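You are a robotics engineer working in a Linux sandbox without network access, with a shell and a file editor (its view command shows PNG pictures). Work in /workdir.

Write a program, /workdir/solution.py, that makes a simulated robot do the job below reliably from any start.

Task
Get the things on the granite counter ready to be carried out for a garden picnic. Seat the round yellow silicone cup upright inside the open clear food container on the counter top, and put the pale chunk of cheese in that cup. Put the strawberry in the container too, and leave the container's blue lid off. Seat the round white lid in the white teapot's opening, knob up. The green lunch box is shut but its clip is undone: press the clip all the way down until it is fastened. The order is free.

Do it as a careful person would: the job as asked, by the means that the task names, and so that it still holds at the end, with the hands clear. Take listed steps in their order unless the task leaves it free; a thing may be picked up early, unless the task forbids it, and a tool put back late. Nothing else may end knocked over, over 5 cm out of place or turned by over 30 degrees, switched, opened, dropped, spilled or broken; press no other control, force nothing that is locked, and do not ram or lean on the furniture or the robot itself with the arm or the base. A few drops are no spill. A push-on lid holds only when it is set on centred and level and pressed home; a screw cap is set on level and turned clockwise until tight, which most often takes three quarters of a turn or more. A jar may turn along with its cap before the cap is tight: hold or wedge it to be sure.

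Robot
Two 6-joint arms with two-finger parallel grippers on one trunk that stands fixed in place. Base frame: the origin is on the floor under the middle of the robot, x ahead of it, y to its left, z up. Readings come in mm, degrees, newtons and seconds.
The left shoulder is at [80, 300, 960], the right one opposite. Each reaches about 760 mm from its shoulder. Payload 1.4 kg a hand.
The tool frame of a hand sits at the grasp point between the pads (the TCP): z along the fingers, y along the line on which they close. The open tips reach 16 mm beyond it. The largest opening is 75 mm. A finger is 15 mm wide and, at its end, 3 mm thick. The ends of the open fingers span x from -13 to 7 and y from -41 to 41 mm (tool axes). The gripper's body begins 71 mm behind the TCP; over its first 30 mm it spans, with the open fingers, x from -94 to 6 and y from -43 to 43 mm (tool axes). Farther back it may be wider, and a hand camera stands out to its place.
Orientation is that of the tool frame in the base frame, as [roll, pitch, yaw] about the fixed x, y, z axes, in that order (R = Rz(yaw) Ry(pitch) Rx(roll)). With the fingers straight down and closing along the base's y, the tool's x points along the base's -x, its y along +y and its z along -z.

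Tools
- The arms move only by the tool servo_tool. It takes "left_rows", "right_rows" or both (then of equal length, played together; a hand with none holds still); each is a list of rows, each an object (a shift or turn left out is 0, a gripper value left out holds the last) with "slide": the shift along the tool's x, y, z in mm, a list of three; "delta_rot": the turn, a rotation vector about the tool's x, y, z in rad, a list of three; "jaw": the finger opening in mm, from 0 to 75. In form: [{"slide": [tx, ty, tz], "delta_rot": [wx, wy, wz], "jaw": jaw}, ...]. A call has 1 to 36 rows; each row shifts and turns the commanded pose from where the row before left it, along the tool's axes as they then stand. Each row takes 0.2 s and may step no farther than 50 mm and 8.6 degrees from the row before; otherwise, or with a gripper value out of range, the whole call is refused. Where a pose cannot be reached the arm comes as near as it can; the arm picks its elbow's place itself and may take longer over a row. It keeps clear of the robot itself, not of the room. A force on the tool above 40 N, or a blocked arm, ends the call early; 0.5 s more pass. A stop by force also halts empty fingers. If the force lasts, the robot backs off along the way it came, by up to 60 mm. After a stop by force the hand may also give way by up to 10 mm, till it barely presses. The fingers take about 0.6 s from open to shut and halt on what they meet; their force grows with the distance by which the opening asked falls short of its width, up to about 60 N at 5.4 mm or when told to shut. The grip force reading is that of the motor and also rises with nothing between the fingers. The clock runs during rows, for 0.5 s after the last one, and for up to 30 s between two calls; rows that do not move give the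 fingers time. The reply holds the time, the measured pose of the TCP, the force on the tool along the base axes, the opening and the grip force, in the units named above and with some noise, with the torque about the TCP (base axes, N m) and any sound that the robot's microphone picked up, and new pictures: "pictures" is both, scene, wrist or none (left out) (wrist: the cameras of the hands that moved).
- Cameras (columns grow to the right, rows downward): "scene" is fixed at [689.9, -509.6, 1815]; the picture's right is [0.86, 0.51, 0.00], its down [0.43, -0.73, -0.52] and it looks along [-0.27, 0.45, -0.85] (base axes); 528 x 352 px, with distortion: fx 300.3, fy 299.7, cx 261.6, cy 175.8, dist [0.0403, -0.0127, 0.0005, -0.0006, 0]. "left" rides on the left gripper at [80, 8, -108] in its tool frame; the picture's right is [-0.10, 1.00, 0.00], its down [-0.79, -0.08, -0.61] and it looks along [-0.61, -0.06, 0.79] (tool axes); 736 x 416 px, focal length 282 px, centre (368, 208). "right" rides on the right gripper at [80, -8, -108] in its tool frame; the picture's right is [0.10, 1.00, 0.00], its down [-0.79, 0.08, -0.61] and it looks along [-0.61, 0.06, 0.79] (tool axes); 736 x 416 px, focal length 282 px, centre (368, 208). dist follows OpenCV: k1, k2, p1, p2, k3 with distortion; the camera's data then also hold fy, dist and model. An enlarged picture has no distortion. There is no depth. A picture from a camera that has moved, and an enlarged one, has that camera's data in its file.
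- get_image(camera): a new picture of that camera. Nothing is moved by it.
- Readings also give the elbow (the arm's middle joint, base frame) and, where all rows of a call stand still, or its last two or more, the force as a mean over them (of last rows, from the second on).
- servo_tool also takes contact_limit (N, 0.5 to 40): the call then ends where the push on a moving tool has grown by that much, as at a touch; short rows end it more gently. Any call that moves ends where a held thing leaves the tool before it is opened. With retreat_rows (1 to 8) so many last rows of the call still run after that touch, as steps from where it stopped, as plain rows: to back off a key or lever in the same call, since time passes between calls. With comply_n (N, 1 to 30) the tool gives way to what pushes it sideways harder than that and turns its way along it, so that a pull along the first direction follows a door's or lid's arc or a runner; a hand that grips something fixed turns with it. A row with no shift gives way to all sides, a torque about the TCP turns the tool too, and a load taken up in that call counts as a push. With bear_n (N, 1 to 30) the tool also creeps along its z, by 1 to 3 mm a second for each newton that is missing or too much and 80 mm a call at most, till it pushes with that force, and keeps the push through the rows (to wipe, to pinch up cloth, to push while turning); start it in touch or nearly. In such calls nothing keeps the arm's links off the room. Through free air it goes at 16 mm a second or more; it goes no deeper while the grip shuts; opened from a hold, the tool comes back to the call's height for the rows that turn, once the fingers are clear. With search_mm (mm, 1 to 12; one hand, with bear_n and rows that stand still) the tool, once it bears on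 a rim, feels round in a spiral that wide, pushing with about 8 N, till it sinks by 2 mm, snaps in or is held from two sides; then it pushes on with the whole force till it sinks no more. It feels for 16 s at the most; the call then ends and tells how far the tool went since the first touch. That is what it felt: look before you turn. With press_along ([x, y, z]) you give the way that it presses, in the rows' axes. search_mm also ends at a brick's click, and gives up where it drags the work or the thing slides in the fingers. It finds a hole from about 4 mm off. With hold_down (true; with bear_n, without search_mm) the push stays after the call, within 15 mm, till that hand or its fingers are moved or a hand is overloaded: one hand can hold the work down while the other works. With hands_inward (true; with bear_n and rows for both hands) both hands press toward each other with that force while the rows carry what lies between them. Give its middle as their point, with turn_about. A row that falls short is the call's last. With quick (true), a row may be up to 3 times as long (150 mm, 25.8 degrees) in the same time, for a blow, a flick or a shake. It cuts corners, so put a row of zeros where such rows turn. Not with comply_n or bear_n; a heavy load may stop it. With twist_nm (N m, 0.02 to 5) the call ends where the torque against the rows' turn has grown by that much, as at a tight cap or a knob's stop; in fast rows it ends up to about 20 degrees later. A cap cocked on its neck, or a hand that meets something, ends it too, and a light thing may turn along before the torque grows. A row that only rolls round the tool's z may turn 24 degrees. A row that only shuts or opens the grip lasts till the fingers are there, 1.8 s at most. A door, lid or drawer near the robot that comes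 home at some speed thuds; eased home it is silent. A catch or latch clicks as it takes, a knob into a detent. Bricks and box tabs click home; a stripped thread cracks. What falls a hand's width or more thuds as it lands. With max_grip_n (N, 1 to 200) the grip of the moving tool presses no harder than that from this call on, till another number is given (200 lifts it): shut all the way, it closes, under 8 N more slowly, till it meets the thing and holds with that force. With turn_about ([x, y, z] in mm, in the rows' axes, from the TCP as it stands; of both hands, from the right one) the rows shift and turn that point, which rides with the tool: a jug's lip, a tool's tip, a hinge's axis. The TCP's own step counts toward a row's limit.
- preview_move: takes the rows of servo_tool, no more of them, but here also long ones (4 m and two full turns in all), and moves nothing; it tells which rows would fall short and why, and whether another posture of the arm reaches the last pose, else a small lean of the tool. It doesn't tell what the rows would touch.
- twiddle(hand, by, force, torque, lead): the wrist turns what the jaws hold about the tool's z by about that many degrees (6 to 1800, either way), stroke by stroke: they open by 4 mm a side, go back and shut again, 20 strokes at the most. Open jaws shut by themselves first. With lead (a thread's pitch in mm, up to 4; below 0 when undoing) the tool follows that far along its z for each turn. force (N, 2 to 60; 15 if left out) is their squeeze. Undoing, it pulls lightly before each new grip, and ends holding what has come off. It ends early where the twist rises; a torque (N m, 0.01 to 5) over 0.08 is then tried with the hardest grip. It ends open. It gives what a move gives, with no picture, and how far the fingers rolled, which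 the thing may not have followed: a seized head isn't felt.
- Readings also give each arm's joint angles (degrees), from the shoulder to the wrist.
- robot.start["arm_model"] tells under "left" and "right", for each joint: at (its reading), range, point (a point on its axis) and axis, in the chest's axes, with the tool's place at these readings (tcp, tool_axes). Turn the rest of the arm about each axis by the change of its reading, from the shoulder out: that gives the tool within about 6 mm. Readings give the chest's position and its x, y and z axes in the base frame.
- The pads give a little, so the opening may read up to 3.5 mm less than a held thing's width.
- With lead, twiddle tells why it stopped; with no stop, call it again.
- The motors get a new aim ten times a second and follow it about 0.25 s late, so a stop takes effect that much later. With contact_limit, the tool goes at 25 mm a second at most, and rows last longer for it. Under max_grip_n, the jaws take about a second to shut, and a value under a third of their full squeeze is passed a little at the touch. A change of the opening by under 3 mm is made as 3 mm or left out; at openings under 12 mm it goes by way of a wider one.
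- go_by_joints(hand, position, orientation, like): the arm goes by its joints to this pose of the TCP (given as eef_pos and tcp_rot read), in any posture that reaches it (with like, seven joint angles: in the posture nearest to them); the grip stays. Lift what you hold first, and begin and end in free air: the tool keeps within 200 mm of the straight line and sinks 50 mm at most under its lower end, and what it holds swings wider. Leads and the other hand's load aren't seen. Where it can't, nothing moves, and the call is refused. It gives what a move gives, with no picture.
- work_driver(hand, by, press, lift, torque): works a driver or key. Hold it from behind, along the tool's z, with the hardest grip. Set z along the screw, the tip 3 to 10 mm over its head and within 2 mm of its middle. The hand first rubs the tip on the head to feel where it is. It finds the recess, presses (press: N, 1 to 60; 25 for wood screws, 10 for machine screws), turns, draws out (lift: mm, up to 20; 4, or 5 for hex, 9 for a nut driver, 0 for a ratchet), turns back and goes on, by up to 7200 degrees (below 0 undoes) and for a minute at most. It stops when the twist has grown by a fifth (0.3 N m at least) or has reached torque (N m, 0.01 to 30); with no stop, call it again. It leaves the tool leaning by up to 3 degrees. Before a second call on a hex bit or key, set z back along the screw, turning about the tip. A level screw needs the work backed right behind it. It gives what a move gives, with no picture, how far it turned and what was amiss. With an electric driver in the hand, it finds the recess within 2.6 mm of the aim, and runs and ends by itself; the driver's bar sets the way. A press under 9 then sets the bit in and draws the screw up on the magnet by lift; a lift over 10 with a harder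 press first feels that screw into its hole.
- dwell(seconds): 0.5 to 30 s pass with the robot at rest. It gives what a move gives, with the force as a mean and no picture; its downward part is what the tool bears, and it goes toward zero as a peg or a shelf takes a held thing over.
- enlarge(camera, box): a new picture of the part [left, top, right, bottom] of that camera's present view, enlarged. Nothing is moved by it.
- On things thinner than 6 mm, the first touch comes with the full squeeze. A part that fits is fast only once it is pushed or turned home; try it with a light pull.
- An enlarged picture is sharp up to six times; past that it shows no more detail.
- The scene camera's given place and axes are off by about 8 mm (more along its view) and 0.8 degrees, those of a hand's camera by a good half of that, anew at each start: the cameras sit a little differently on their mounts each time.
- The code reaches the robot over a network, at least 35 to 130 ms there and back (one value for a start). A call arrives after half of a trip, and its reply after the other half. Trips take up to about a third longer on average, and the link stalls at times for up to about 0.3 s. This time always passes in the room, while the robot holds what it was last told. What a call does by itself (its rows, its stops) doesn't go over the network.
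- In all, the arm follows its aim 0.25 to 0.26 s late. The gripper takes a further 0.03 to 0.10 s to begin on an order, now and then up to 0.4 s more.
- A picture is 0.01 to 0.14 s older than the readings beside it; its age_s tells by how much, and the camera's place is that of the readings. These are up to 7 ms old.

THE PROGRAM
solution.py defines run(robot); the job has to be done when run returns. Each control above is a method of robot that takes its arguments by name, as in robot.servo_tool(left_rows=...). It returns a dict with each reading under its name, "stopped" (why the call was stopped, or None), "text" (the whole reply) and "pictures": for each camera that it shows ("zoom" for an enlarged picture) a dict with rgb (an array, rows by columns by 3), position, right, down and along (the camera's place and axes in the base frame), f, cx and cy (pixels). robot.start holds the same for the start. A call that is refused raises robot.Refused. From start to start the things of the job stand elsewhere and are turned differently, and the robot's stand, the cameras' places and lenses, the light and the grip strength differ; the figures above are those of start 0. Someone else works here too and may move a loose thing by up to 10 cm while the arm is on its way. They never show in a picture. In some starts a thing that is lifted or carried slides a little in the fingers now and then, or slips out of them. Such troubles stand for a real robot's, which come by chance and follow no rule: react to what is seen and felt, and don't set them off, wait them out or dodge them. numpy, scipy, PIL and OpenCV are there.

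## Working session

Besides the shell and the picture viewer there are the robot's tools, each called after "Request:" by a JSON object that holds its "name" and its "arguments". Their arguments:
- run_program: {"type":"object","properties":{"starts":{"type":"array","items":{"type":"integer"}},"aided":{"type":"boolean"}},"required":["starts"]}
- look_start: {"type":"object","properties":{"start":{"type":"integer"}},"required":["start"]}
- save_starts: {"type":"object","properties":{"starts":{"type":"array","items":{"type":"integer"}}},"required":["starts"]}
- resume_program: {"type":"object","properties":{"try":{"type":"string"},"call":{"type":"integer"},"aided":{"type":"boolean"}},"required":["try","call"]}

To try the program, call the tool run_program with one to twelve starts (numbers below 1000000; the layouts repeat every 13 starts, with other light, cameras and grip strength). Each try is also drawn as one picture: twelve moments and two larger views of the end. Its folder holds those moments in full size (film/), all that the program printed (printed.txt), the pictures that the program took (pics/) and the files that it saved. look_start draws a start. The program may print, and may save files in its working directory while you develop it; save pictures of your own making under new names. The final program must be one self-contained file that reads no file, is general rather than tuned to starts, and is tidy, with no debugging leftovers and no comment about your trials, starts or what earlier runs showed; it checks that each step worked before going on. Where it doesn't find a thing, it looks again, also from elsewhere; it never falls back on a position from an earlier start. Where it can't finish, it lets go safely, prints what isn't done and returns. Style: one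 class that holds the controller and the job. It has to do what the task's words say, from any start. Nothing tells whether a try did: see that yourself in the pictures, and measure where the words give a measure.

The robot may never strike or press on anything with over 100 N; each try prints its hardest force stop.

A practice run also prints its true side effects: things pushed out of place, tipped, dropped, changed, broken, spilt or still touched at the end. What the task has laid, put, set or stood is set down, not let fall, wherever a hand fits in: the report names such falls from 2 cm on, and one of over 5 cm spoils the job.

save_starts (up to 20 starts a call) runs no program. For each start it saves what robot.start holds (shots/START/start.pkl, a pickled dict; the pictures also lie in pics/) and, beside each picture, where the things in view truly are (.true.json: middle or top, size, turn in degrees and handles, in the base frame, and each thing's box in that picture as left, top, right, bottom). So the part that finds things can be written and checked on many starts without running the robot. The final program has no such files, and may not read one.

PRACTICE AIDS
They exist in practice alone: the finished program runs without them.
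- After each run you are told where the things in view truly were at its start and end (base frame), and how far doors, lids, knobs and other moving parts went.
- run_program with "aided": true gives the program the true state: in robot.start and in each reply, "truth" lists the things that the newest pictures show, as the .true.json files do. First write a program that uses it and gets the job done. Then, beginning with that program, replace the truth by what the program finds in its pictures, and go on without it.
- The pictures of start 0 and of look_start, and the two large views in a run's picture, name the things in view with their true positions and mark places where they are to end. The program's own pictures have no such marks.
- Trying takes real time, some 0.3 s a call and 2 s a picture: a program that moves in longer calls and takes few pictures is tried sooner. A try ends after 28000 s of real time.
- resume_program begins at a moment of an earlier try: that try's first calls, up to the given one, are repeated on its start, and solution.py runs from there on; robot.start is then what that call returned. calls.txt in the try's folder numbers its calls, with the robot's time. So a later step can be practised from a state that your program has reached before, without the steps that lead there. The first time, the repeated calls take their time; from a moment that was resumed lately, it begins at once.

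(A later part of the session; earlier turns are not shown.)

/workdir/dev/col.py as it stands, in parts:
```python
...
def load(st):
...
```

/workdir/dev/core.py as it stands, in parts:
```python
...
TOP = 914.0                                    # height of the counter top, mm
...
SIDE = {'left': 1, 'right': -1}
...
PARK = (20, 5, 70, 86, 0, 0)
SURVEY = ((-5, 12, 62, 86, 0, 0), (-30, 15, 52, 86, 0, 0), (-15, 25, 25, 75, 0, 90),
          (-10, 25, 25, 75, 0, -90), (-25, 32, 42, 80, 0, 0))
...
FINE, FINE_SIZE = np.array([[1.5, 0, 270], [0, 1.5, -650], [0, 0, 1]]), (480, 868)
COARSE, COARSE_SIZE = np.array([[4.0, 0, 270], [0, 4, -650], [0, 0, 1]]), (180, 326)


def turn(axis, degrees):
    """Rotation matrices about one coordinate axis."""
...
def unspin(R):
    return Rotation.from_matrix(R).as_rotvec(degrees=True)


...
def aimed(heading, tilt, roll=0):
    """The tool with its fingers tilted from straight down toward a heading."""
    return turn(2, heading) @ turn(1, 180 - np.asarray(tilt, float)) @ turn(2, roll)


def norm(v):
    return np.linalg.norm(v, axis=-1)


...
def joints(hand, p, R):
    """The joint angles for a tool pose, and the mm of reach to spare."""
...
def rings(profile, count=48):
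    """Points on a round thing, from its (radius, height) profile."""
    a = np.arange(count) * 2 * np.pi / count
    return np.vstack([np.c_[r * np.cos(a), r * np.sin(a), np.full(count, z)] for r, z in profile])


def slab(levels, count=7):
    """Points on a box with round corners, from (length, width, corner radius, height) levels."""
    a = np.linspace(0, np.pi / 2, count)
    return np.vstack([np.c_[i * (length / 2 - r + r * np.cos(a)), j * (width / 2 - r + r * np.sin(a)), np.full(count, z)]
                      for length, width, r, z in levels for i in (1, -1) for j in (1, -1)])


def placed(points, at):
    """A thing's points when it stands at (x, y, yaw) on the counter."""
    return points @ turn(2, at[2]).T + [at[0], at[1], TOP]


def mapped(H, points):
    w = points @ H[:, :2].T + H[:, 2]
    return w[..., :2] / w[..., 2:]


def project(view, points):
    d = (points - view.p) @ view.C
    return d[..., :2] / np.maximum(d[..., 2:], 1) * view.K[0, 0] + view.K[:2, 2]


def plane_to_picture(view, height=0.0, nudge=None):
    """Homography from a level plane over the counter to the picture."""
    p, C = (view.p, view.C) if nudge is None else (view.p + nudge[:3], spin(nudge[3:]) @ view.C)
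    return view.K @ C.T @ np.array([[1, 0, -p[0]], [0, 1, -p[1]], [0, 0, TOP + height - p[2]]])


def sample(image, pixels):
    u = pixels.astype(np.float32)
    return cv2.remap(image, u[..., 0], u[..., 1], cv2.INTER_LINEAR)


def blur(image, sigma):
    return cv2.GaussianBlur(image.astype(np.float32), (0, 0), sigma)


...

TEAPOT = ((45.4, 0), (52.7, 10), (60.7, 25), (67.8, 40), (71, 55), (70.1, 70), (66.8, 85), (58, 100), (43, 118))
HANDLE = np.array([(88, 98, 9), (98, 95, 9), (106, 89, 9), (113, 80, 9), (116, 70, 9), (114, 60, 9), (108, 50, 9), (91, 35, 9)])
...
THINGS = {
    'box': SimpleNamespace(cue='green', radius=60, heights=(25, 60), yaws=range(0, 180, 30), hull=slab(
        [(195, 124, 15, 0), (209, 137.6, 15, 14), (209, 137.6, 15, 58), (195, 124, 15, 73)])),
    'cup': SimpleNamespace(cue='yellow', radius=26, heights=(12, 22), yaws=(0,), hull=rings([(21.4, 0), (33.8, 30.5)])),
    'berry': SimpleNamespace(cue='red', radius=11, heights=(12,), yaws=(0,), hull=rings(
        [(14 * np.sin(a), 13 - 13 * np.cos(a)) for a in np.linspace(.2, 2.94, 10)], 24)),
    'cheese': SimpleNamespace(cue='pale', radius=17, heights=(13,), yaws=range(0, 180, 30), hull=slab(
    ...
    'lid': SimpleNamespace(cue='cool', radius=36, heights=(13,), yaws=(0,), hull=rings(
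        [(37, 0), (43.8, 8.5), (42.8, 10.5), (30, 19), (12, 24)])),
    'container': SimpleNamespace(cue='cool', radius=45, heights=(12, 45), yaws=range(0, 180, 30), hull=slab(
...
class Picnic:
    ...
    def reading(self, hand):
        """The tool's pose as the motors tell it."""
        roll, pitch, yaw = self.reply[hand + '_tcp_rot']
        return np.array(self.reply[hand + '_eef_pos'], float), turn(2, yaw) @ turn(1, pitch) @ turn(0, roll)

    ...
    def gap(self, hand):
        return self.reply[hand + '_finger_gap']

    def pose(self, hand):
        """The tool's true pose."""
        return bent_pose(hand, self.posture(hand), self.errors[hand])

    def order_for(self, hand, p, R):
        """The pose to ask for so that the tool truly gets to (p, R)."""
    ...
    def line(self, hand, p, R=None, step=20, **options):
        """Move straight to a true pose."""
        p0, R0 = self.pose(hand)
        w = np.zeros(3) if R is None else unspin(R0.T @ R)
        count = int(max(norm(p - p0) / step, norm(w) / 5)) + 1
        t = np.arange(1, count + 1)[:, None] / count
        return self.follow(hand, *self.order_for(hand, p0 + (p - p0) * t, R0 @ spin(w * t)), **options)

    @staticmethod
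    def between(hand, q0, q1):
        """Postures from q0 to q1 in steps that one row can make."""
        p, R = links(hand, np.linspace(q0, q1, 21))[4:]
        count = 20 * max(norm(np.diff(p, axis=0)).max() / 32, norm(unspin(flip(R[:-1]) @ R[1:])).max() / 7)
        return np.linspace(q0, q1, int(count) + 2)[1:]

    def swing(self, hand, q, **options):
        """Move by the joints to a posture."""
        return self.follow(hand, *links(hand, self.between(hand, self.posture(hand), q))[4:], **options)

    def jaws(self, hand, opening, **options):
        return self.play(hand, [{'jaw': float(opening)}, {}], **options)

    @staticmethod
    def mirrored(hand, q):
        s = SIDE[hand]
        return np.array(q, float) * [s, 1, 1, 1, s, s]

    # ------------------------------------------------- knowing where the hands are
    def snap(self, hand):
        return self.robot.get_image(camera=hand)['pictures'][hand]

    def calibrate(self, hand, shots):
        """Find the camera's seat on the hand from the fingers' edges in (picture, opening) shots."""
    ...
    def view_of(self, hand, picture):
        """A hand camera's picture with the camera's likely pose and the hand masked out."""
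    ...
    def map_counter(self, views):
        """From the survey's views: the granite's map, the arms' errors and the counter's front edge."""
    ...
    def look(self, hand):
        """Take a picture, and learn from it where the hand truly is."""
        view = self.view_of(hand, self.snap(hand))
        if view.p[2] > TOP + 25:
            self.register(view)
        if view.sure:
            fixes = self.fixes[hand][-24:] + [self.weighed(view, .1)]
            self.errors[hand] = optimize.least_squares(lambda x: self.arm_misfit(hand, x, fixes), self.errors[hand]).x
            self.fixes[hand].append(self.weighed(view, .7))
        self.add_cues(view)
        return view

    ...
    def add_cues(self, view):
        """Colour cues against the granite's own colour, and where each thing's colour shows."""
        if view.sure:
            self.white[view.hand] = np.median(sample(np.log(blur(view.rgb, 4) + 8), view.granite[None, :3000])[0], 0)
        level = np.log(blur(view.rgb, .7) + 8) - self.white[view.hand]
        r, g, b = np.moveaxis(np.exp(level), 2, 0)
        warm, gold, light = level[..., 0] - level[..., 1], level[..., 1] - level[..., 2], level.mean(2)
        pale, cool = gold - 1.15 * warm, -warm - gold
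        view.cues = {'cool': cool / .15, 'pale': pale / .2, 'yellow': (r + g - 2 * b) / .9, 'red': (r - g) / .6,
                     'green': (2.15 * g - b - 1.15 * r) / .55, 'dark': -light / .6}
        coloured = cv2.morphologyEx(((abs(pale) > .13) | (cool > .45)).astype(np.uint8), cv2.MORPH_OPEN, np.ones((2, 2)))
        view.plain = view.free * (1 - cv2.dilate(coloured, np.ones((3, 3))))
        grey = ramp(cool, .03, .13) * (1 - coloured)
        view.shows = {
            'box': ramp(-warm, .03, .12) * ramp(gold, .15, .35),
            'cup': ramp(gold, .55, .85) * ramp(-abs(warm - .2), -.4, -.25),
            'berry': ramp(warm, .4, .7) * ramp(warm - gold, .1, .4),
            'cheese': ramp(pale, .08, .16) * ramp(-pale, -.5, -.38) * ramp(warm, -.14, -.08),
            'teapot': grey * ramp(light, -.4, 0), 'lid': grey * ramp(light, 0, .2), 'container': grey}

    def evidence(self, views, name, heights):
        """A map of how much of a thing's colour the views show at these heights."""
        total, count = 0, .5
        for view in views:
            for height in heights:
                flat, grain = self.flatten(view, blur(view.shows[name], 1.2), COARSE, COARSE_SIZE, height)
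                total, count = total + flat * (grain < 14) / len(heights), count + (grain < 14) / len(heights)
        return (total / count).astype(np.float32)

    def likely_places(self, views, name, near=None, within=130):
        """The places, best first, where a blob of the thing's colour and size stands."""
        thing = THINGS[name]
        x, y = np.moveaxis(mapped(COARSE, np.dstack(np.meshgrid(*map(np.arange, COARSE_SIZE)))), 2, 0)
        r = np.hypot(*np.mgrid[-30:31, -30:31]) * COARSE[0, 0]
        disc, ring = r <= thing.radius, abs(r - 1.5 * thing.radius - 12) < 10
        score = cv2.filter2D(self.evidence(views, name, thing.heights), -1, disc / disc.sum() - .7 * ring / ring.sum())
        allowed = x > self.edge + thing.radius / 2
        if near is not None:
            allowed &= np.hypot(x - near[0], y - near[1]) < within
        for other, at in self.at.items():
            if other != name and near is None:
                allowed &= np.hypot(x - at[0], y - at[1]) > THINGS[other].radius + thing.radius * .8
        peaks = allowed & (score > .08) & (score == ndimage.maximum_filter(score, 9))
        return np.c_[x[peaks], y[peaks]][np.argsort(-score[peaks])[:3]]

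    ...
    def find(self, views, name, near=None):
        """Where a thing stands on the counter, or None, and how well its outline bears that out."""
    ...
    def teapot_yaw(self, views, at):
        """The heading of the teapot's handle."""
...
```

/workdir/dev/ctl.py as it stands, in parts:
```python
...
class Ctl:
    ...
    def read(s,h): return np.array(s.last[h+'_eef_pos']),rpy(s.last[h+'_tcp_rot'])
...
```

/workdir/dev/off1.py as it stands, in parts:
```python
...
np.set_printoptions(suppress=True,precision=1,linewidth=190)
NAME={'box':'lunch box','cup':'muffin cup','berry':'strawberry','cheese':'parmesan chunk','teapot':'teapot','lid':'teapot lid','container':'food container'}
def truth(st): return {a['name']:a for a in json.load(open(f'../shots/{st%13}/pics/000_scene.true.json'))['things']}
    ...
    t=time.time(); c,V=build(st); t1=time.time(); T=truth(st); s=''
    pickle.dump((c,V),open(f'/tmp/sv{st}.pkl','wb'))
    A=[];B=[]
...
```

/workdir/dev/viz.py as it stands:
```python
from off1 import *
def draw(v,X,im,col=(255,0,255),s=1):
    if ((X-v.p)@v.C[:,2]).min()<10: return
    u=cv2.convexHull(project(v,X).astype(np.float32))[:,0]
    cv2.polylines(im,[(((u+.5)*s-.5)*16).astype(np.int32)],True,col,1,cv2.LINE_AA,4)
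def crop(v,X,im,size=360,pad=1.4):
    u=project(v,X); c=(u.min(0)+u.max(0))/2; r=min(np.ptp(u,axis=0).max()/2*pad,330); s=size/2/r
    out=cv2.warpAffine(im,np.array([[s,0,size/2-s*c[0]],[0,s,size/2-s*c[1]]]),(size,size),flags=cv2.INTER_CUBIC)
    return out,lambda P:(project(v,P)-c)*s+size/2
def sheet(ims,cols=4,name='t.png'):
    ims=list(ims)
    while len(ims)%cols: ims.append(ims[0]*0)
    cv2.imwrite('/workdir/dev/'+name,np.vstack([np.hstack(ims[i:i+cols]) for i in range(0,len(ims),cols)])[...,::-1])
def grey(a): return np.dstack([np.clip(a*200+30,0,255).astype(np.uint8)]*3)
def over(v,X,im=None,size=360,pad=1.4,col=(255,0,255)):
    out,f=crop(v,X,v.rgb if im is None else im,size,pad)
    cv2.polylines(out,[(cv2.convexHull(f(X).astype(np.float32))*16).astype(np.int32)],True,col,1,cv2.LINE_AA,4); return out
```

View /workdir/dev/t.png

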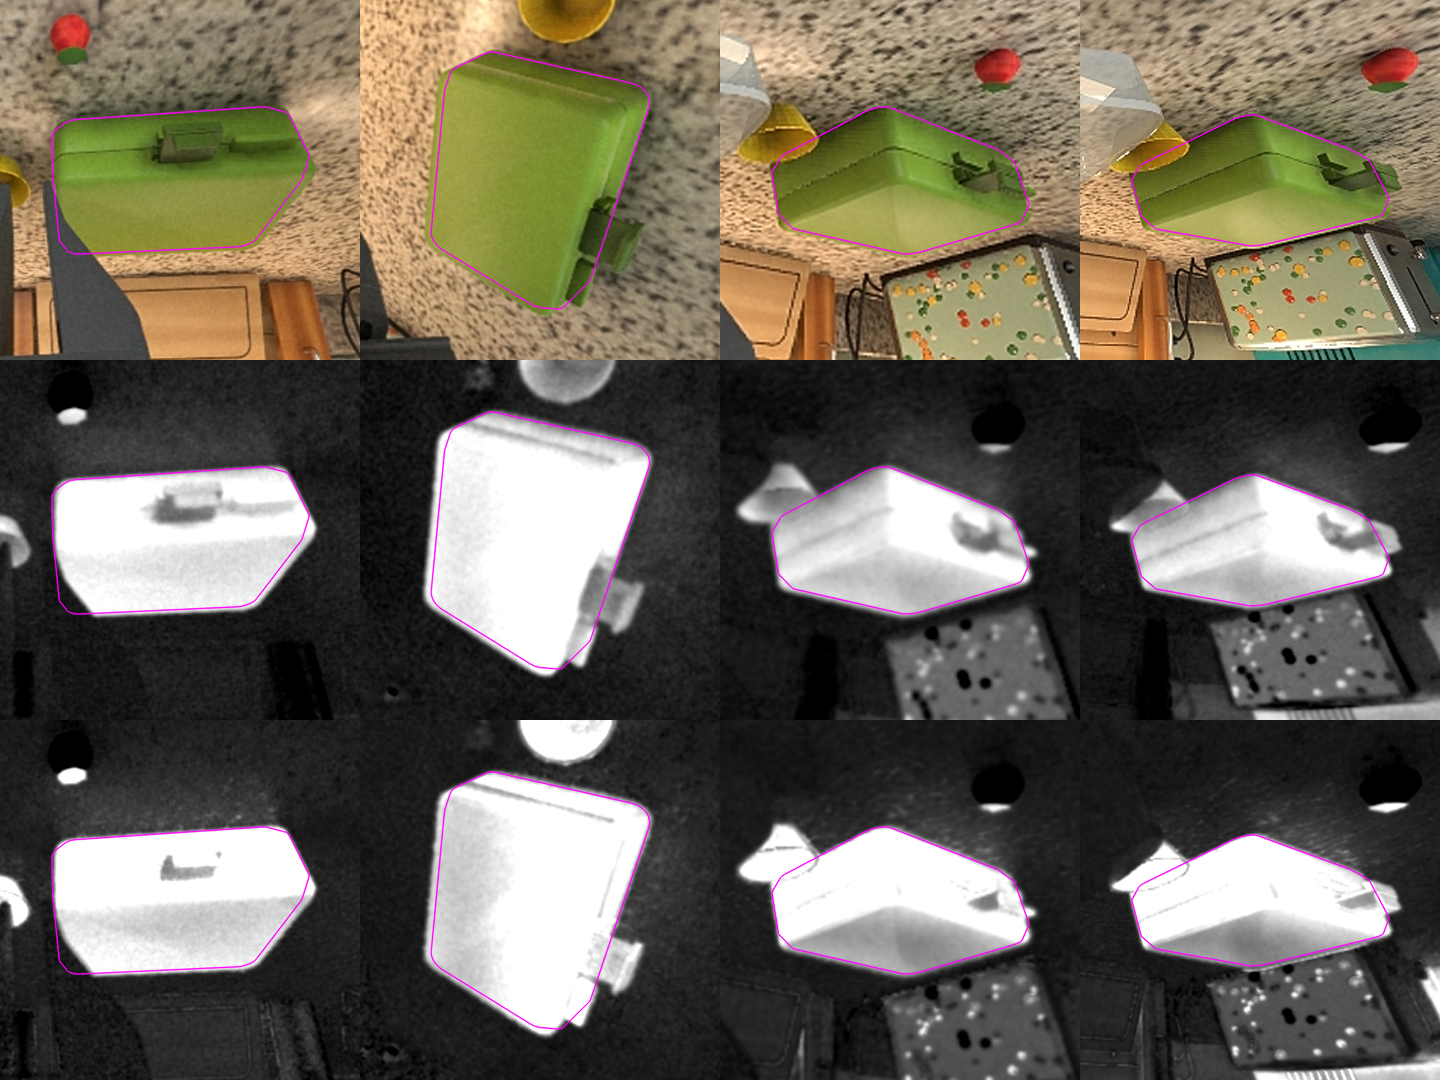

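```bash
cd /workdir/dev; cat > t1.py <<'E'
from viz import *
SH={'box':('green',lambda s:slab([(s[0]-s[4],s[1]-s[4],s[2],0),(s[0],s[1],s[2],s[5]),(s[0],s[1],s[2],s[3]-s[6]),(s[0]-s[7],s[1]-s[7],s[2],s[3])]),[209,138,15,73,6,6,5,5]),
 'teapot':('cool',lambda s:rings(list(zip(s[:10],(0,10,25,40,55,70,85,95,104,111)))+[(s[10],s[11])]),[45,52.7,60.7,67.8,71,70,66.8,63,57,50,43,118]),
 'berry':('red',lambda s:rings([(s[0]*np.sin(a),s[1]-s[2]*np.cos(a)) for a in np.linspace(.2,2.94,10)],24),[14,14,14]),
 'lid':('cool',lambda s:rings([(s[0],0),(s[1],s[2]),(s[1]-1,s[2]+2),(30,s[3]),(12,s[4])]),[37,43.8,8.5,19,24])}
E={n:[] for n in SH}
for st in [0,1,2,3,4,5,6,7,8,9,10,11,12,13,16,25]:
    c,V=pickle.load(open(f'/tmp/sv{st}.pkl','rb')); T=truth(st)
    off=c.find(V,'cup')[0][:2]-T['muffin cup']['centre'][:2]
    for n,(cue,f,s0) in SH.items():
        t=T[NAME[n]]; x0=np.r_[t['centre'][:2]+off,t['yaw'],s0]
        if n=='box': x0[0]+=3.6
        x,s,_=c.fit(V,lambda x:placed(f(x[3:]),x),cue,x0,np.r_[30,30,30,[8]*len(s0)],(8,5,3))
        E[n].append(np.r_[x[:3]-x0[:3],x[3:],s*100])
for n in E: print(n,np.median(E[n],0),'\n  sd',np.std(E[n],0))
E
python3 t1.py
```

```text
box [  0.8  -0.1  -0.1 209.6 137.7  14.5  73.3   9.    6.3   4.    3.5  65.3] 
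  sd [1.  0.4 0.3 0.6 0.4 0.4 0.4 1.  0.4 0.5 0.7 6.6]
teapot [  1.   -2.   -0.2  45.4  52.9  60.7  67.9  71.   70.2  66.3  63.3  58.9  50.   41.8 117.8  64.1] 
  sd [3.2 2.5 1.4 0.2 0.3 0.3 0.2 0.3 0.3 0.3 0.3 0.5 0.6 0.9 0.6 5.7]
berry [ 0.7  0.1  2.5 13.9 11.5 11.7 53.4] 
  sd [1.3 1.  3.6 0.2 0.6 0.6 7.1]
lid [-0.2 -0.5  0.4 37.1 43.9  8.5 17.8 24.  80.3] 
  sd [2.1 1.3 2.8 2.  0.2 0.2 1.9 0.3 5.1]
```

```bash
cd /workdir/dev; python3 - <<'E'
s=open('core.py').read()
s=s.replace("[(195, 124, 15, 0), (209, 137.6, 15, 14), (209, 137.6, 15, 58), (195, 124, 15, 73)]","[(200.6, 128.7, 14.5, 0), (209.6, 137.7, 14.5, 6.3), (209.6, 137.7, 14.5, 69.3), (206, 134.2, 14.5, 73.3)]")
s=s.replace("TEAPOT = ((45.4, 0), (52.7, 10), (60.7, 25), (67.8, 40), (71, 55), (70.1, 70), (66.8, 85), (58, 100), (43, 118))","TEAPOT = ((45.4, 0), (52.9, 10), (60.7, 25), (67.9, 40), (71, 55), (70.2, 70), (66.3, 85), (63.3, 95), (58.9, 104),\n          (50, 111), (41.8, 117.8))")
s=s.replace("(14 * np.sin(a), 13 - 13 * np.cos(a))","(14 * np.sin(a), 11.7 - 11.7 * np.cos(a))")
s=s.replace("(42.8, 10.5), (30, 19), (12, 24)","(42.8, 10.5), (30, 18), (12, 24)")
s+='''
    def survey(self):
        """Raise the hands, learn the cameras' seats, map the counter and find everything on it."""
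        views = []
        for hand in SIDE:
            p, _ = self.reading(hand)
            self.line(hand, np.array([300, p[1], 1010]), aimed(0, 5))
            self.swing(hand, self.mirrored(hand, PARK))
        for hand in SIDE:
            self.swing(hand, self.mirrored(hand, SURVEY[0]))
            shots = []
            for opening in (75, 36):
                self.jaws(hand, opening)
                shots.append((self.snap(hand), self.gap(hand)))
            self.calibrate(hand, shots)
            views.append(self.view_of(hand, shots[-1][0]))
            for posture in SURVEY[1:]:
                self.swing(hand, self.mirrored(hand, posture), jaw=12)
                views.append(self.view_of(hand, self.snap(hand)))
            self.swing(hand, self.mirrored(hand, PARK))
        views = self.map_counter(views)
        for name in THINGS:
            at, support = self.find(views, name)
            if support > .3:
                self.at[name] = at
        self.at['teapot'][2] = self.teapot_yaw(views, self.at['teapot'])
        return views
'''
open('core.py','w').write(s)
E
cat > lab.py <<'E'
import pickle,time
from core import *
np.set_printoptions(suppress=True,precision=1,linewidth=190)
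class Rec:
    def __init__(s,robot): s.robot=robot; s.start=robot.start; s.Refused=robot.Refused; s.n=0; s.log=[]
    def __getattr__(s,name):
        def f(**kw):
            s.n+=1; r=getattr(s.robot,name)(**kw); s.log.append((s.n,name,kw,{k:v for k,v in r.items() if k!='pictures'})); return r
        return f
class Lab(Picnic):
    def __init__(s,robot,state=None):
        super().__init__(Rec(robot)); s.views=[]
        if state:
            d=pickle.load(open(state,'rb')); s.robot.n=d.pop('n'); s.__dict__.update(d)
    def mark(s,name):
        d={k:v for k,v in s.__dict__.items() if k not in('robot','views','reply')}; d['n']=s.robot.n
        pickle.dump(d,open(name+'.pkl','wb')); print('mark',name,'call',s.robot.n)
    def look(s,hand):
        p0,R0=s.pose(hand); v=super().look(hand); p,R=s.pose(hand); s.keepview(v)
        print(f' [{s.robot.n}] look',hand,v.sure and len(v.granite),'moved',p-p0,unspin(R@R0.T),'sd',np.sqrt(np.diag(v.doubt))*10 if v.sure else '')
        return v
    def keepview(s,v):
        d=dict(v.__dict__); [d.pop(k,None) for k in('cues','shows','grey','plain')]
        d.update(n=s.robot.n,poses={h:s.pose(h) for h in SIDE},gaps={h:s.gap(h) for h in SIDE},at={k:a.copy() for k,a in s.at.items()},white=s.white.get(v.hand))
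        s.views.append(d)
    def zoom(s,v,X,rad):
        u=project(v,np.array(X,float)); H,W=v.rgb.shape[:2]; r=v.K[0,0]*rad/((X-v.p)@v.C[:,2])
        box=[int(max(0,u[0]-r*W/H)),int(max(0,u[1]-r)),int(min(W,u[0]+r*W/H)),int(min(H,u[1]+r))]
        try: P=s.robot.enlarge(camera=v.hand,box=box)['pictures']['zoom']
        except Exception as e: print('zoom',box,e); return
        pr,Rr=s.reading(v.hand); pt,Rt=s.pose(v.hand)
        z=SimpleNamespace(hand=v.hand,rgb=P['rgb'],p=v.p,C=v.C,K=np.array([[P['f'],0,P['cx']-.5],[0,P['f'],P['cy']-.5],[0,0,1]]),zoom=True,raw={k:P[k] for k in P if k!='rgb'})
        s.keepview(z); return z
    def go(s,hand,p,R,**kw):
        q,m=joints(hand,*s.order_for(hand,np.array(p,float),R))
        if m<0 or abs(q[3])>87 or abs(q[5])>115: print('UNREACHABLE',p,q,m); return False
        return s.swing(hand,q,**kw)
    def tell(s,hand,tag='',want=None):
        r=s.reply; p,R=s.pose(hand)
        print(f' [{s.robot.n}] {tag} p',p,'' if want is None else f'err {p-want[0]} {unspin(R@want[1].T)}','F',np.array(r[hand+'_force']),'gap',r[hand+'_finger_gap'],r[hand+'_gripper_force'],r['stopped'] or '',[l for l in r['text'].split('\n') if any(w in l for w in('ound','click','thud','reach'))] or '')
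    def truth(s,*names):
        for a in s.robot.log[-1][3].get('truth',[]):
            if a['name'] in names: print('   truth',a['name'],a['centre'],a.get('yaw',''),a.get('tilt',''),a.get('now',''))
    def done(s): pickle.dump((s.views,s.robot.log),open('log.pkl','wb'))
def gaze(cam,target,roll=0,hand='left'):
    d=np.array(target,float)-cam; az=np.degrees(np.arctan2(d[1],d[0])); t=np.degrees(np.arctan2(norm(d[:2]),-d[2]))
    R=aimed(az,t)@turn(2,roll)@turn(1,38-12); return np.array(cam)-R@[80,8*SIDE[hand],-108],R
E
cat > ../solution.py <<'E'
import sys
sys.path.insert(0,'/workdir/dev')
from lab import *
def run(robot):
    c=Lab(robot)
    try:
        V=c.survey(); print(c.at,c.edge); c.mark('surveyed')
        b=c.at['box']; clip=np.array([b[0]-85,b[1],TOP+58]); h='left'
        for p,R in((clip+[-20,0,80],aimed(0,10)),(clip+[-10,0,35],aimed(0,30)),(clip+[0,-30,70],aimed(0,25,-90)@turn(1,-25)),(clip+[0,-40,25],aimed(-10,35,-80)@turn(1,-25)),(clip+[-10,40,60],aimed(0,25,90)@turn(1,-25))):
            if c.go(h,p,R,jaw=0):
                c.tell(h,'go',(p,R)); v=c.look(h); c.zoom(v,clip,45)
                c.line(h,p,R); c.tell(h,'again',(p,R))
        c.swing(h,c.mirrored(h,PARK))
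    finally: c.done()
E
```

```text
(no output)
```

Request:
{"name": "run_program", "arguments": {"starts": [0], "aided": true}}

```text
start 0: the program crashed; ended at 55 s after 32 calls; force stops 0; side effects: none; picture: runs/007_start0/film.png
truly, at the start (base frame, mm): muffin cup middle [577.0, 217.0, 930.0], turned -76.0 degrees; food container middle [566.0, 98.0, 943.0], turned -165.0 degrees; parmesan chunk middle [406.0, 77.0, 927.0], turned -130.0 degrees; strawberry middle [430.0, 295.0, 928.0], turned 155.0 degrees; teapot lid middle [408.0, -32.0, 934.0], turned -101.0 degrees; teapot middle [615.0, -295.0, 973.0], turned 179.0 degrees; lunch box clip middle [489.0, 383.0, 976.0], turned to 90.0 degrees (shut 0.0, open 90.0); dishwasher start button middle [376.0, -325.0, 835.0], slid to -0.0 (shut 0.0, open 3.0); lunch box middle [576.0, 383.0, 936.0], turned -90.0 degrees; lunch box lid middle [577.0, 385.0, 982.0], turned to -0.0 degrees (shut 0.0, open 105.0); narrow cabinet drawer middle [581.0, 387.0, 775.0], slid to 0.0 (shut 0.0, open 400.0); dishwasher door middle [405.0, -122.0, 489.0], turned to 0.0 degrees (shut 0.0, open 88.0)
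truly, at the end (base frame, mm): muffin cup middle [577.0, 217.0, 930.0], turned -76.0 degrees; food container middle [566.0, 98.0, 943.0], turned -165.0 degrees; parmesan chunk middle [406.0, 77.0, 927.0], turned -130.0 degrees; strawberry middle [430.0, 295.0, 928.0], turned 155.0 degrees; teapot lid middle [408.0, -32.0, 934.0], turned -101.0 degrees; teapot middle [615.0, -295.0, 973.0], turned 179.0 degrees; lunch box clip middle [489.0, 383.0, 976.0], turned to 90.0 degrees (shut 0.0, open 90.0); lunch box lid middle [577.0, 385.0, 982.0], turned to -0.0 degrees (shut 0.0, open 105.0); lunch box middle [576.0, 383.0, 936.0], turned -90.0 degrees
truly, parts that move: lunch box clip turns from 0 (shut) to 90 (open) degrees: 90 at the start, 90 to 90 on the way, 90 at the end; dishwasher start button slides from 0 (shut) to 3 (open) mm: -0 at the start, -0 to -0 on the way, -0 at the end; lunch box lid turns from 0 (shut) to 105 (open) degrees: -0 at the start, -0 to -0 on the way, -0 at the end; narrow cabinet drawer slides from 0 (shut) to 400 (open) mm: 0 at the start, 0 to 0 on the way, 0 at the end; dishwasher door turns from 0 (shut) to 88 (open) degrees: 0 at the start, 0 to 0 on the way, 0 at the end
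{'cup': array([583.4, 217.1,  11.9]), 'berry': array([434.8, 294.7, -19.4]), 'cheese': array([413. ,  76.4,  49.3]), 'teapot': array([ 619.4, -294.8,  177. ]), 'lid': array([415.5, -32.7,  -0.1]), 'container': array([572.9,  98.2,  14.4])} 372.0
mark surveyed call 32
Traceback (most recent call last):
  File "solution.py", line 8, in run
    b=c.at['box']; clip=np.array([b[0]-85,b[1],TOP+58]); h='left'
      ~~~~^^^^^^^
KeyError: 'box'
```

```bash
cd /workdir/dev; cat > t1.py <<'E'
from viz import *
for st in (0,4,5):
    c,V=pickle.load(open(f'/tmp/sv{st}.pkl','rb')); T=truth(st); th=THINGS['box']
    P=c.likely_places(V,'box'); print(st,T['lunch box']['centre'],P)
    for y in th.yaws:
        print(y,c.fit(V,lambda x:placed(th.hull,x),th.cue,[*P[0],y],30,(20,)))
    if st==0: sheet([grey(c.evidence(V,n,THINGS[n].heights)).repeat(2,0).repeat(2,1) for n in THINGS],4)
E
python3 t1.py
```

```text
0 [576.0, 383.0, 936.0] [[590. 326.]
 [570. 442.]]
0 (array([554.4, 325. ,  -0.5]), np.float64(0.10051007266917715), np.float64(3.8237063906966817))
30 (array([578.4, 324. ,  36.2]), np.float64(0.039900228252007106), np.float64(4.228546453546453))
60 (array([577.8, 312.8,  66.9]), np.float64(0.03185343170395972), np.float64(4.546249672174142))
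90 (array([590. , 323.8,  90.3]), np.float64(0.19953359879560295), np.float64(4.603397276958545))
120 (array([595.6, 321.5, 108.1]), np.float64(0.050553637364291214), np.float64(4.6378714859437755))
150 (array([583.2, 332.7, 145. ]), np.float64(0.021976771327282874), np.float64(4.299719101123595))
4 [626.0, 234.0, 936.0] [[630. 182.]
 [618. 290.]]
0 (array([640.1, 198.4,  -0.1]), np.float64(0.08539223205701567), np.float64(6.588096827516053))
30 (array([625.2, 180.9,  34.4]), np.float64(0.032690224532865284), np.float64(6.58460096009601))
60 (array([630.3, 183.5,  67.2]), np.float64(0.031189014779436534), np.float64(6.433670540967139))
90 (array([632.9, 199.6,  89.7]), np.float64(0.37444779114404686), np.float64(6.447047345178186))
120 (array([631.5, 185.6, 108.5]), np.float64(0.05059775142198886), np.float64(6.551569610847961))
150 (array([632.7, 185.1, 147.9]), np.float64(0.024783810372812506), np.float64(6.632297297297297))
5 [626.0, 370.0, 936.0] [[622. 310.]
 [602. 422.]]
0 (array([593.5, 318.7,  -1.4]), np.float64(0.07146118122731164), np.float64(4.584278565471226))
30 (array([601.4, 308.8,  27. ]), np.float64(0.02619688696746955), np.float64(4.98590909090909))
60 (array([619.3, 306.2,  66.2]), np.float64(0.020951462333988428), np.float64(5.135180513543526))
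90 (array([628.8, 342. ,  90.1]), np.float64(0.24108827456031964), np.float64(4.918888070692195))
120 (array([628.8, 316.3, 107.1]), np.float64(0.044297554711710145), np.float64(5.00684742284316))
150 (array([617.6, 320. , 138.9]), np.float64(0.022378269544008445), np.float64(4.824055829228243))
```

View /workdir/dev/t.png

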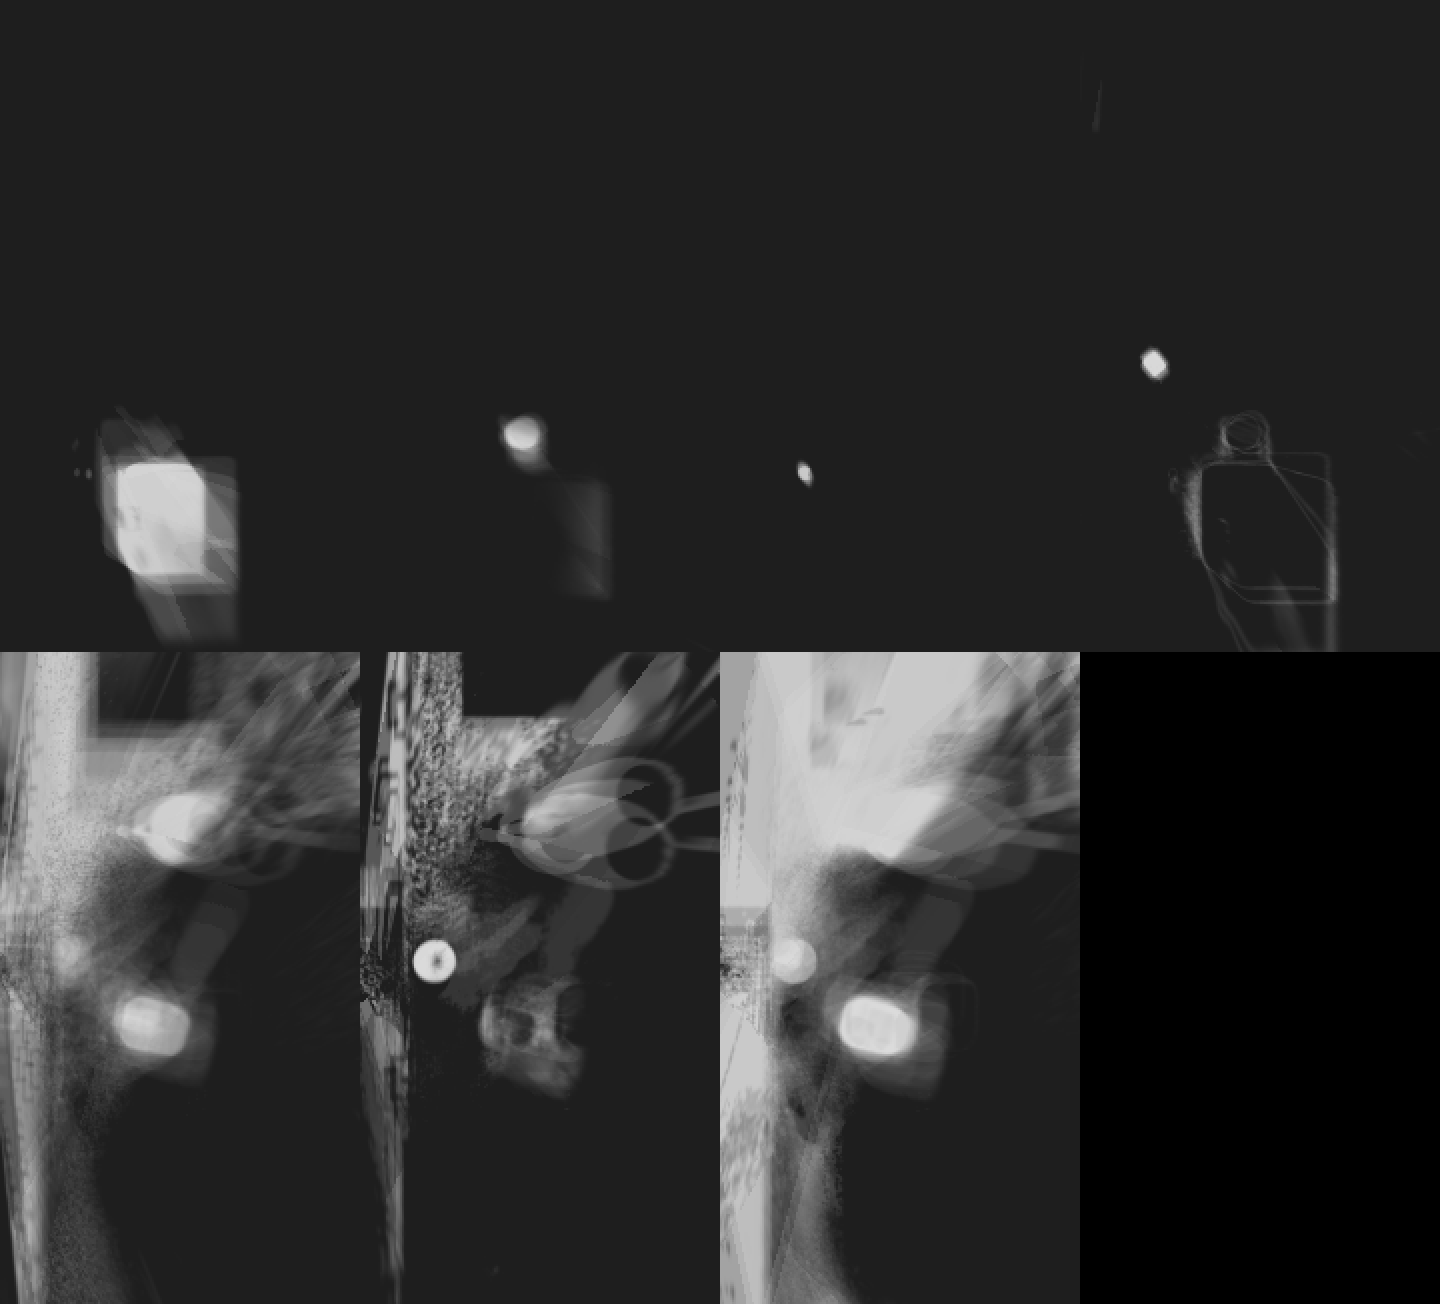

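```bash
cd /workdir/dev; python3 - <<'E'
s=open('core.py').read()
s=s.replace("cue='green', radius=60","cue='green', radius=85")
s=s.replace("""        view.cues = {'cool': cool / .15,""","""        if view.sure:
            cool = cool - self.light_on_granite(view, cool)
        view.cues = {'cool': cool / .15,""")
s=s.replace("""    def evidence(self""","""    @staticmethod
    def light_on_granite(view, tint):
        \"\"\"The smooth part of a tint that comes from the light, judged at the spots known to be granite.\"\"\"
        H = plane_to_picture(view) @ COARSE
        cells = mapped(np.linalg.inv(H), view.granite).round().astype(int).clip(0, np.array(COARSE_SIZE) - 1)
        total, count = np.zeros((2,) + COARSE_SIZE[::-1])
        total[cells[:, 1], cells[:, 0]] = sample(blur(tint, 3), view.granite[None])[0]
        count[cells[:, 1], cells[:, 0]] = 1
        field = (blur(total, 10) + .02 * blur(total, 40)) / (blur(count, 10) + .02 * blur(count, 40) + 1e-6)
        return cv2.warpPerspective(field, H, tint.shape[::-1], borderMode=cv2.BORDER_REPLICATE)

    def evidence(self""")
s=s.replace("> THINGS[other].radius + thing.radius * .8","> .7 * (THINGS[other].radius + thing.radius)")
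s=s.replace("np.mgrid[-30:31, -30:31]","np.mgrid[-38:39, -38:39]")
open('core.py','w').write(s)
E
export OMP_NUM_THREADS=1; (python3 off1.py 0 1 2 3 4 5 6 7 > a.txt 2>&1 & python3 off1.py 8 9 10 11 12 13 16 25 > b.txt 2>&1; wait); cat a.txt b.txt
cat > t1.py <<'E'
from viz import *
ims=[]
for st in (0,4,9):
    c,V=pickle.load(open(f'/tmp/sv{st}.pkl','rb'))
    ims+=[grey(c.evidence(V,n,THINGS[n].heights)) for n in('teapot','lid','container')]
sheet(ims,9)
E
python3 t1.py
```

```text
0 10 edge15 sc0.23  box 10,-0,0°(0.57) cup 10,0(0.61) berr 8,-0(0.56) chee 10,-1,-0°(0.71) teap 11,-1,-2°(0.63) lid 10,-1(0.71) cont 10,-1,-1°(0.36) t 9+5
1 10 edge6 sc-0.23  box 5,-1,-1°(0.66) cup 2,-1(0.67) berr 4,1(0.51) chee -0,-0,0°(0.68) teap -3,-3,-3°(0.57) lid -3,-0(0.76) cont -15,0,-2°(0.21) t 9+4
2 10 edge7 sc0.02  box 2,-2,0°(0.64) cup 2,-2(0.86) berr 3,-1(0.46) chee 3,-2,0°(0.67) teap 2,-2,4°(0.57) lid 3,-3(0.82) cont -4,-3,1°(0.23) t 9+2
3 10 edge-4 sc0.36  box -4,-1,-0°(0.56) cup -6,-0(0.81) berr -6,-0(0.53) chee -7,-2,-0°(0.78) teap -7,-4,-4°(0.72) lid -9,-3(0.90) cont -20,4,-66°(0.20) t 5+2
4 10 edge6 sc0.15  box 3,0,-0°(0.78) cup 2,1(0.87) berr 0,1(0.70) chee 1,1,-0°(0.71) teap -0,-1,-3°(0.66) lid 0,0(0.83) cont 1,-0,0°(0.66) t 7+3
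5 10 edge2 sc13.16  box -1,-2,-0°(0.54) cup -2,-2(0.71) berr -0,-2(0.66) chee -1,-2,0°(0.73) teap -1,-3,0°(0.69) lid -1,-3(0.86) cont 58,-630,-17°(0.13) t 9+3
6 10 edge8 sc0.59  box 6,-1,-0°(0.58) cup 4,-1(0.68) berr 6,1(0.51) chee 3,-0,-1°(0.67) teap 2,-3,-4°(0.61) lid 3,-1(0.77) cont 53,-10,-5°(0.19) t 9+3
7 10 edge8 sc1.65  box 4,1,0°(0.68) cup 4,1(0.79) berr 3,2(0.57) chee 4,1,-1°(0.70) teap 5,1,-2°(0.70) lid 5,1(0.77) cont 235,-511,-81°(0.14) t 7+3
8 10 edge4 sc-6.69  box -3,-2,1°(0.58) cup -2,-3(0.82) berr -3,-3(0.51) chee -2,-4,1°(0.70) teap 2,-2,-1°(0.59) lid 2,-4(0.73) cont 4,689,85°(0.09) t 8+3
9 10 edge6 sc0.10  box 1,-0,0°(0.72) cup 1,-1(0.70) berr 2,-3(0.54) chee 3,-1,1°(0.60) teap 4,0,-2°(0.57) lid 4,-2(0.80) cont 2,-1,1°(0.74) t 9+5
10 10 edge4 sc0.02  box 4,-0,0°(0.66) cup 4,0(0.72) berr 5,1(0.55) chee 4,-0,-1°(0.76) teap 5,1,-4°(0.56) lid 4,0(0.85) cont 41,3,1°(0.19) t 9+4
11 10 edge10 sc-0.34  box 13,-1,-0°(0.62) cup 12,-1(0.82) berr 13,-1(0.55) chee 10,-0,-0°(0.68) teap 9,-1,0°(0.66) lid 10,0(0.87) cont -4,8,-90°(0.25) t 5+2
12 10 edge8 sc0.22  box 5,1,-0°(0.65) cup 3,1(0.79) berr 5,1(0.50) chee 2,1,-1°(0.56) teap 3,-1,-1°(0.64) lid 3,0(0.71) cont 3,0,-0°(0.73) t 7+3
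13 10 edge8 sc-0.33  box 8,0,0°(0.63) cup 7,0(0.69) berr 6,0(0.67) chee 7,-0,-1°(0.74) teap 8,-0,-2°(0.67) lid 8,-0(0.88) cont -21,-8,1°(0.18) t 7+3
16 10 edge-2 sc0.99  box -2,0,0°(0.45) cup -4,0(0.76) berr -5,1(0.55) chee -5,-2,-1°(0.73) teap -6,-5,-4°(0.60) lid -7,-4(0.78) cont -13,19,-1°(0.28) t 8+4
25 10 edge6 sc0.12  box 4,-1,-0°(0.52) cup 3,0(0.74) berr 4,-0(0.41) chee 2,-0,-4°(0.53) teap 1,-1,-4°(0.53) lid 2,-0(0.75) cont 2,-1,-1°(0.59) t 6+3
```

View /workdir/dev/t.png

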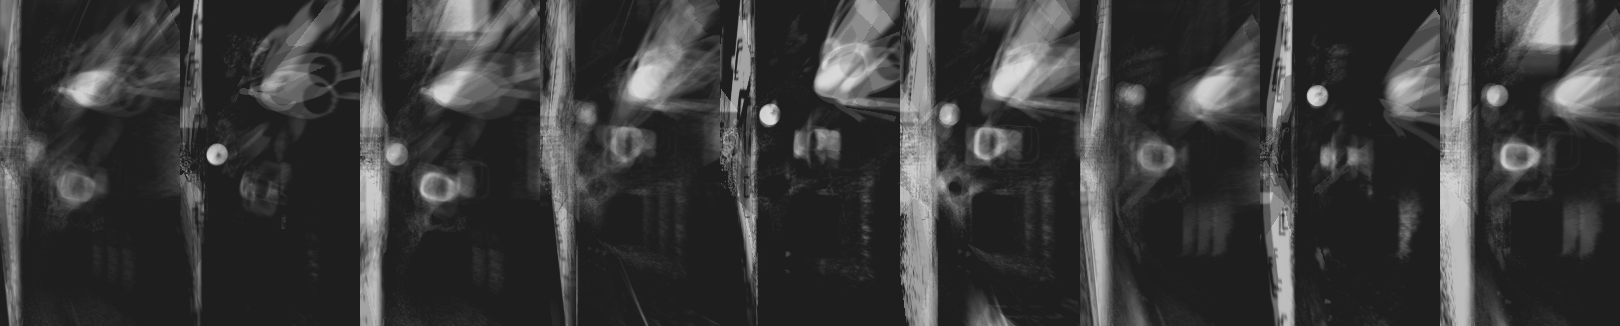

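```bash
cd /workdir/dev; python3 - <<'E'
s=open('core.py').read()
a=s.index("        H = plane_to_picture(view) @ COARSE\n"); b=s.index("    def evidence(self")
s=s[:a]+'''        H = plane_to_picture(view)
        spots, values = mapped(np.linalg.inv(H), view.granite), sample(blur(tint, 3), view.granite[None])[0]
        low, high = np.percentile(spots, (2, 98), axis=0)

        def terms(places):
            x, y = np.moveaxis((np.clip(places, low, high) - (low + high) / 2) / 200, -1, 0)
            return np.stack([np.ones_like(x), x, y, x * x, x * y, y * y], -1)

        A, weight = terms(spots), np.ones(len(spots))
        for _ in range(8):
            field = np.linalg.solve((A.T * weight) @ A + .3 * np.eye(6), (A.T * weight) @ values)
            miss = values - A @ field
            weight = 1 / (1 + (miss / np.where(miss > 0, .02, .05)) ** 2)
        return cv2.warpPerspective((terms(CELLS) @ field).astype(np.float32), H @ COARSE, tint.shape[::-1],
                                   borderMode=cv2.BORDER_REPLICATE)

'''+s[b:]
s=s.replace("""(180, 326)
""","""(180, 326)
CELLS = np.dstack(np.meshgrid(*map(np.arange, COARSE_SIZE))) * COARSE[0, 0] + COARSE[:2, 2]
""")
s=s.replace("x, y = np.moveaxis(mapped(COARSE, np.dstack(np.meshgrid(*map(np.arange, COARSE_SIZE)))), 2, 0)","x, y = CELLS[..., 0], CELLS[..., 1]")
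open('core.py','w').write(s)
E
export OMP_NUM_THREADS=1; (python3 off1.py 0 1 2 3 4 5 6 7 > a.txt 2>&1 & python3 off1.py 8 9 10 11 12 13 16 25 > b.txt 2>&1; wait); cat a.txt b.txt | sed 's/box.*teap/ teap/'; python3 t1.py
```

```text
0 10 edge15 sc0.24   teap 11,-1,1°(0.62) lid 10,-1(0.70) cont 11,-0,-1°(0.79) t 10+4
1 10 edge6 sc-0.04   teap -3,-3,-3°(0.59) lid -3,-0(0.76) cont 1,-2,-0°(0.63) t 9+3
2 10 edge7 sc0.06   teap 2,-2,4°(0.55) lid 3,-3(0.82) cont 2,-2,0°(0.66) t 5+3
3 10 edge-4 sc0.63   teap -7,-4,-4°(0.71) lid -9,-3(0.90) cont -6,-2,-0°(0.74) t 8+4
4 10 edge6 sc0.15   teap -0,-1,3°(0.66) lid 0,0(0.84) cont 1,-0,-0°(0.75) t 8+4
5 10 edge2 sc-0.24   teap -1,-3,3°(0.70) lid -1,-3(0.86) cont -16,4,89°(0.26) t 9+3
6 10 edge8 sc0.14   teap 2,-3,2°(0.61) lid 3,-1(0.78) cont 3,-1,-0°(0.75) t 7+3
7 10 edge8 sc0.05   teap 5,1,-2°(0.69) lid 5,1(0.75) cont 4,1,0°(0.79) t 8+4
8 10 edge4 sc0.26   teap 2,-2,-4°(0.58) lid 2,-4(0.73) cont -1,-3,1°(0.68) t 9+4
9 10 edge6 sc0.09   teap 4,0,-2°(0.62) lid 4,-2(0.81) cont 2,-1,1°(0.74) t 8+3
10 10 edge4 sc-0.09   teap 5,1,-1°(0.57) lid 4,0(0.85) cont 4,-0,-0°(0.80) t 5+2
11 10 edge10 sc-0.20   teap 9,-1,3°(0.65) lid 10,0(0.87) cont 11,-1,0°(0.79) t 6+3
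12 10 edge8 sc0.21   teap 3,-1,2°(0.63) lid 3,0(0.72) cont 3,0,-0°(0.73) t 8+3
13 10 edge8 sc0.10   teap 8,-0,-2°(0.69) lid 8,-0(0.88) cont 8,0,-1°(0.79) t 7+4
16 10 edge-2 sc0.89   teap -6,-5,-4°(0.61) lid -7,-4(0.79) cont -5,-1,-0°(0.75) t 9+3
25 10 edge6 sc0.12   teap 1,-1,-4°(0.53) lid 2,-0(0.75) cont 2,-1,-1°(0.61) t 6+4
```

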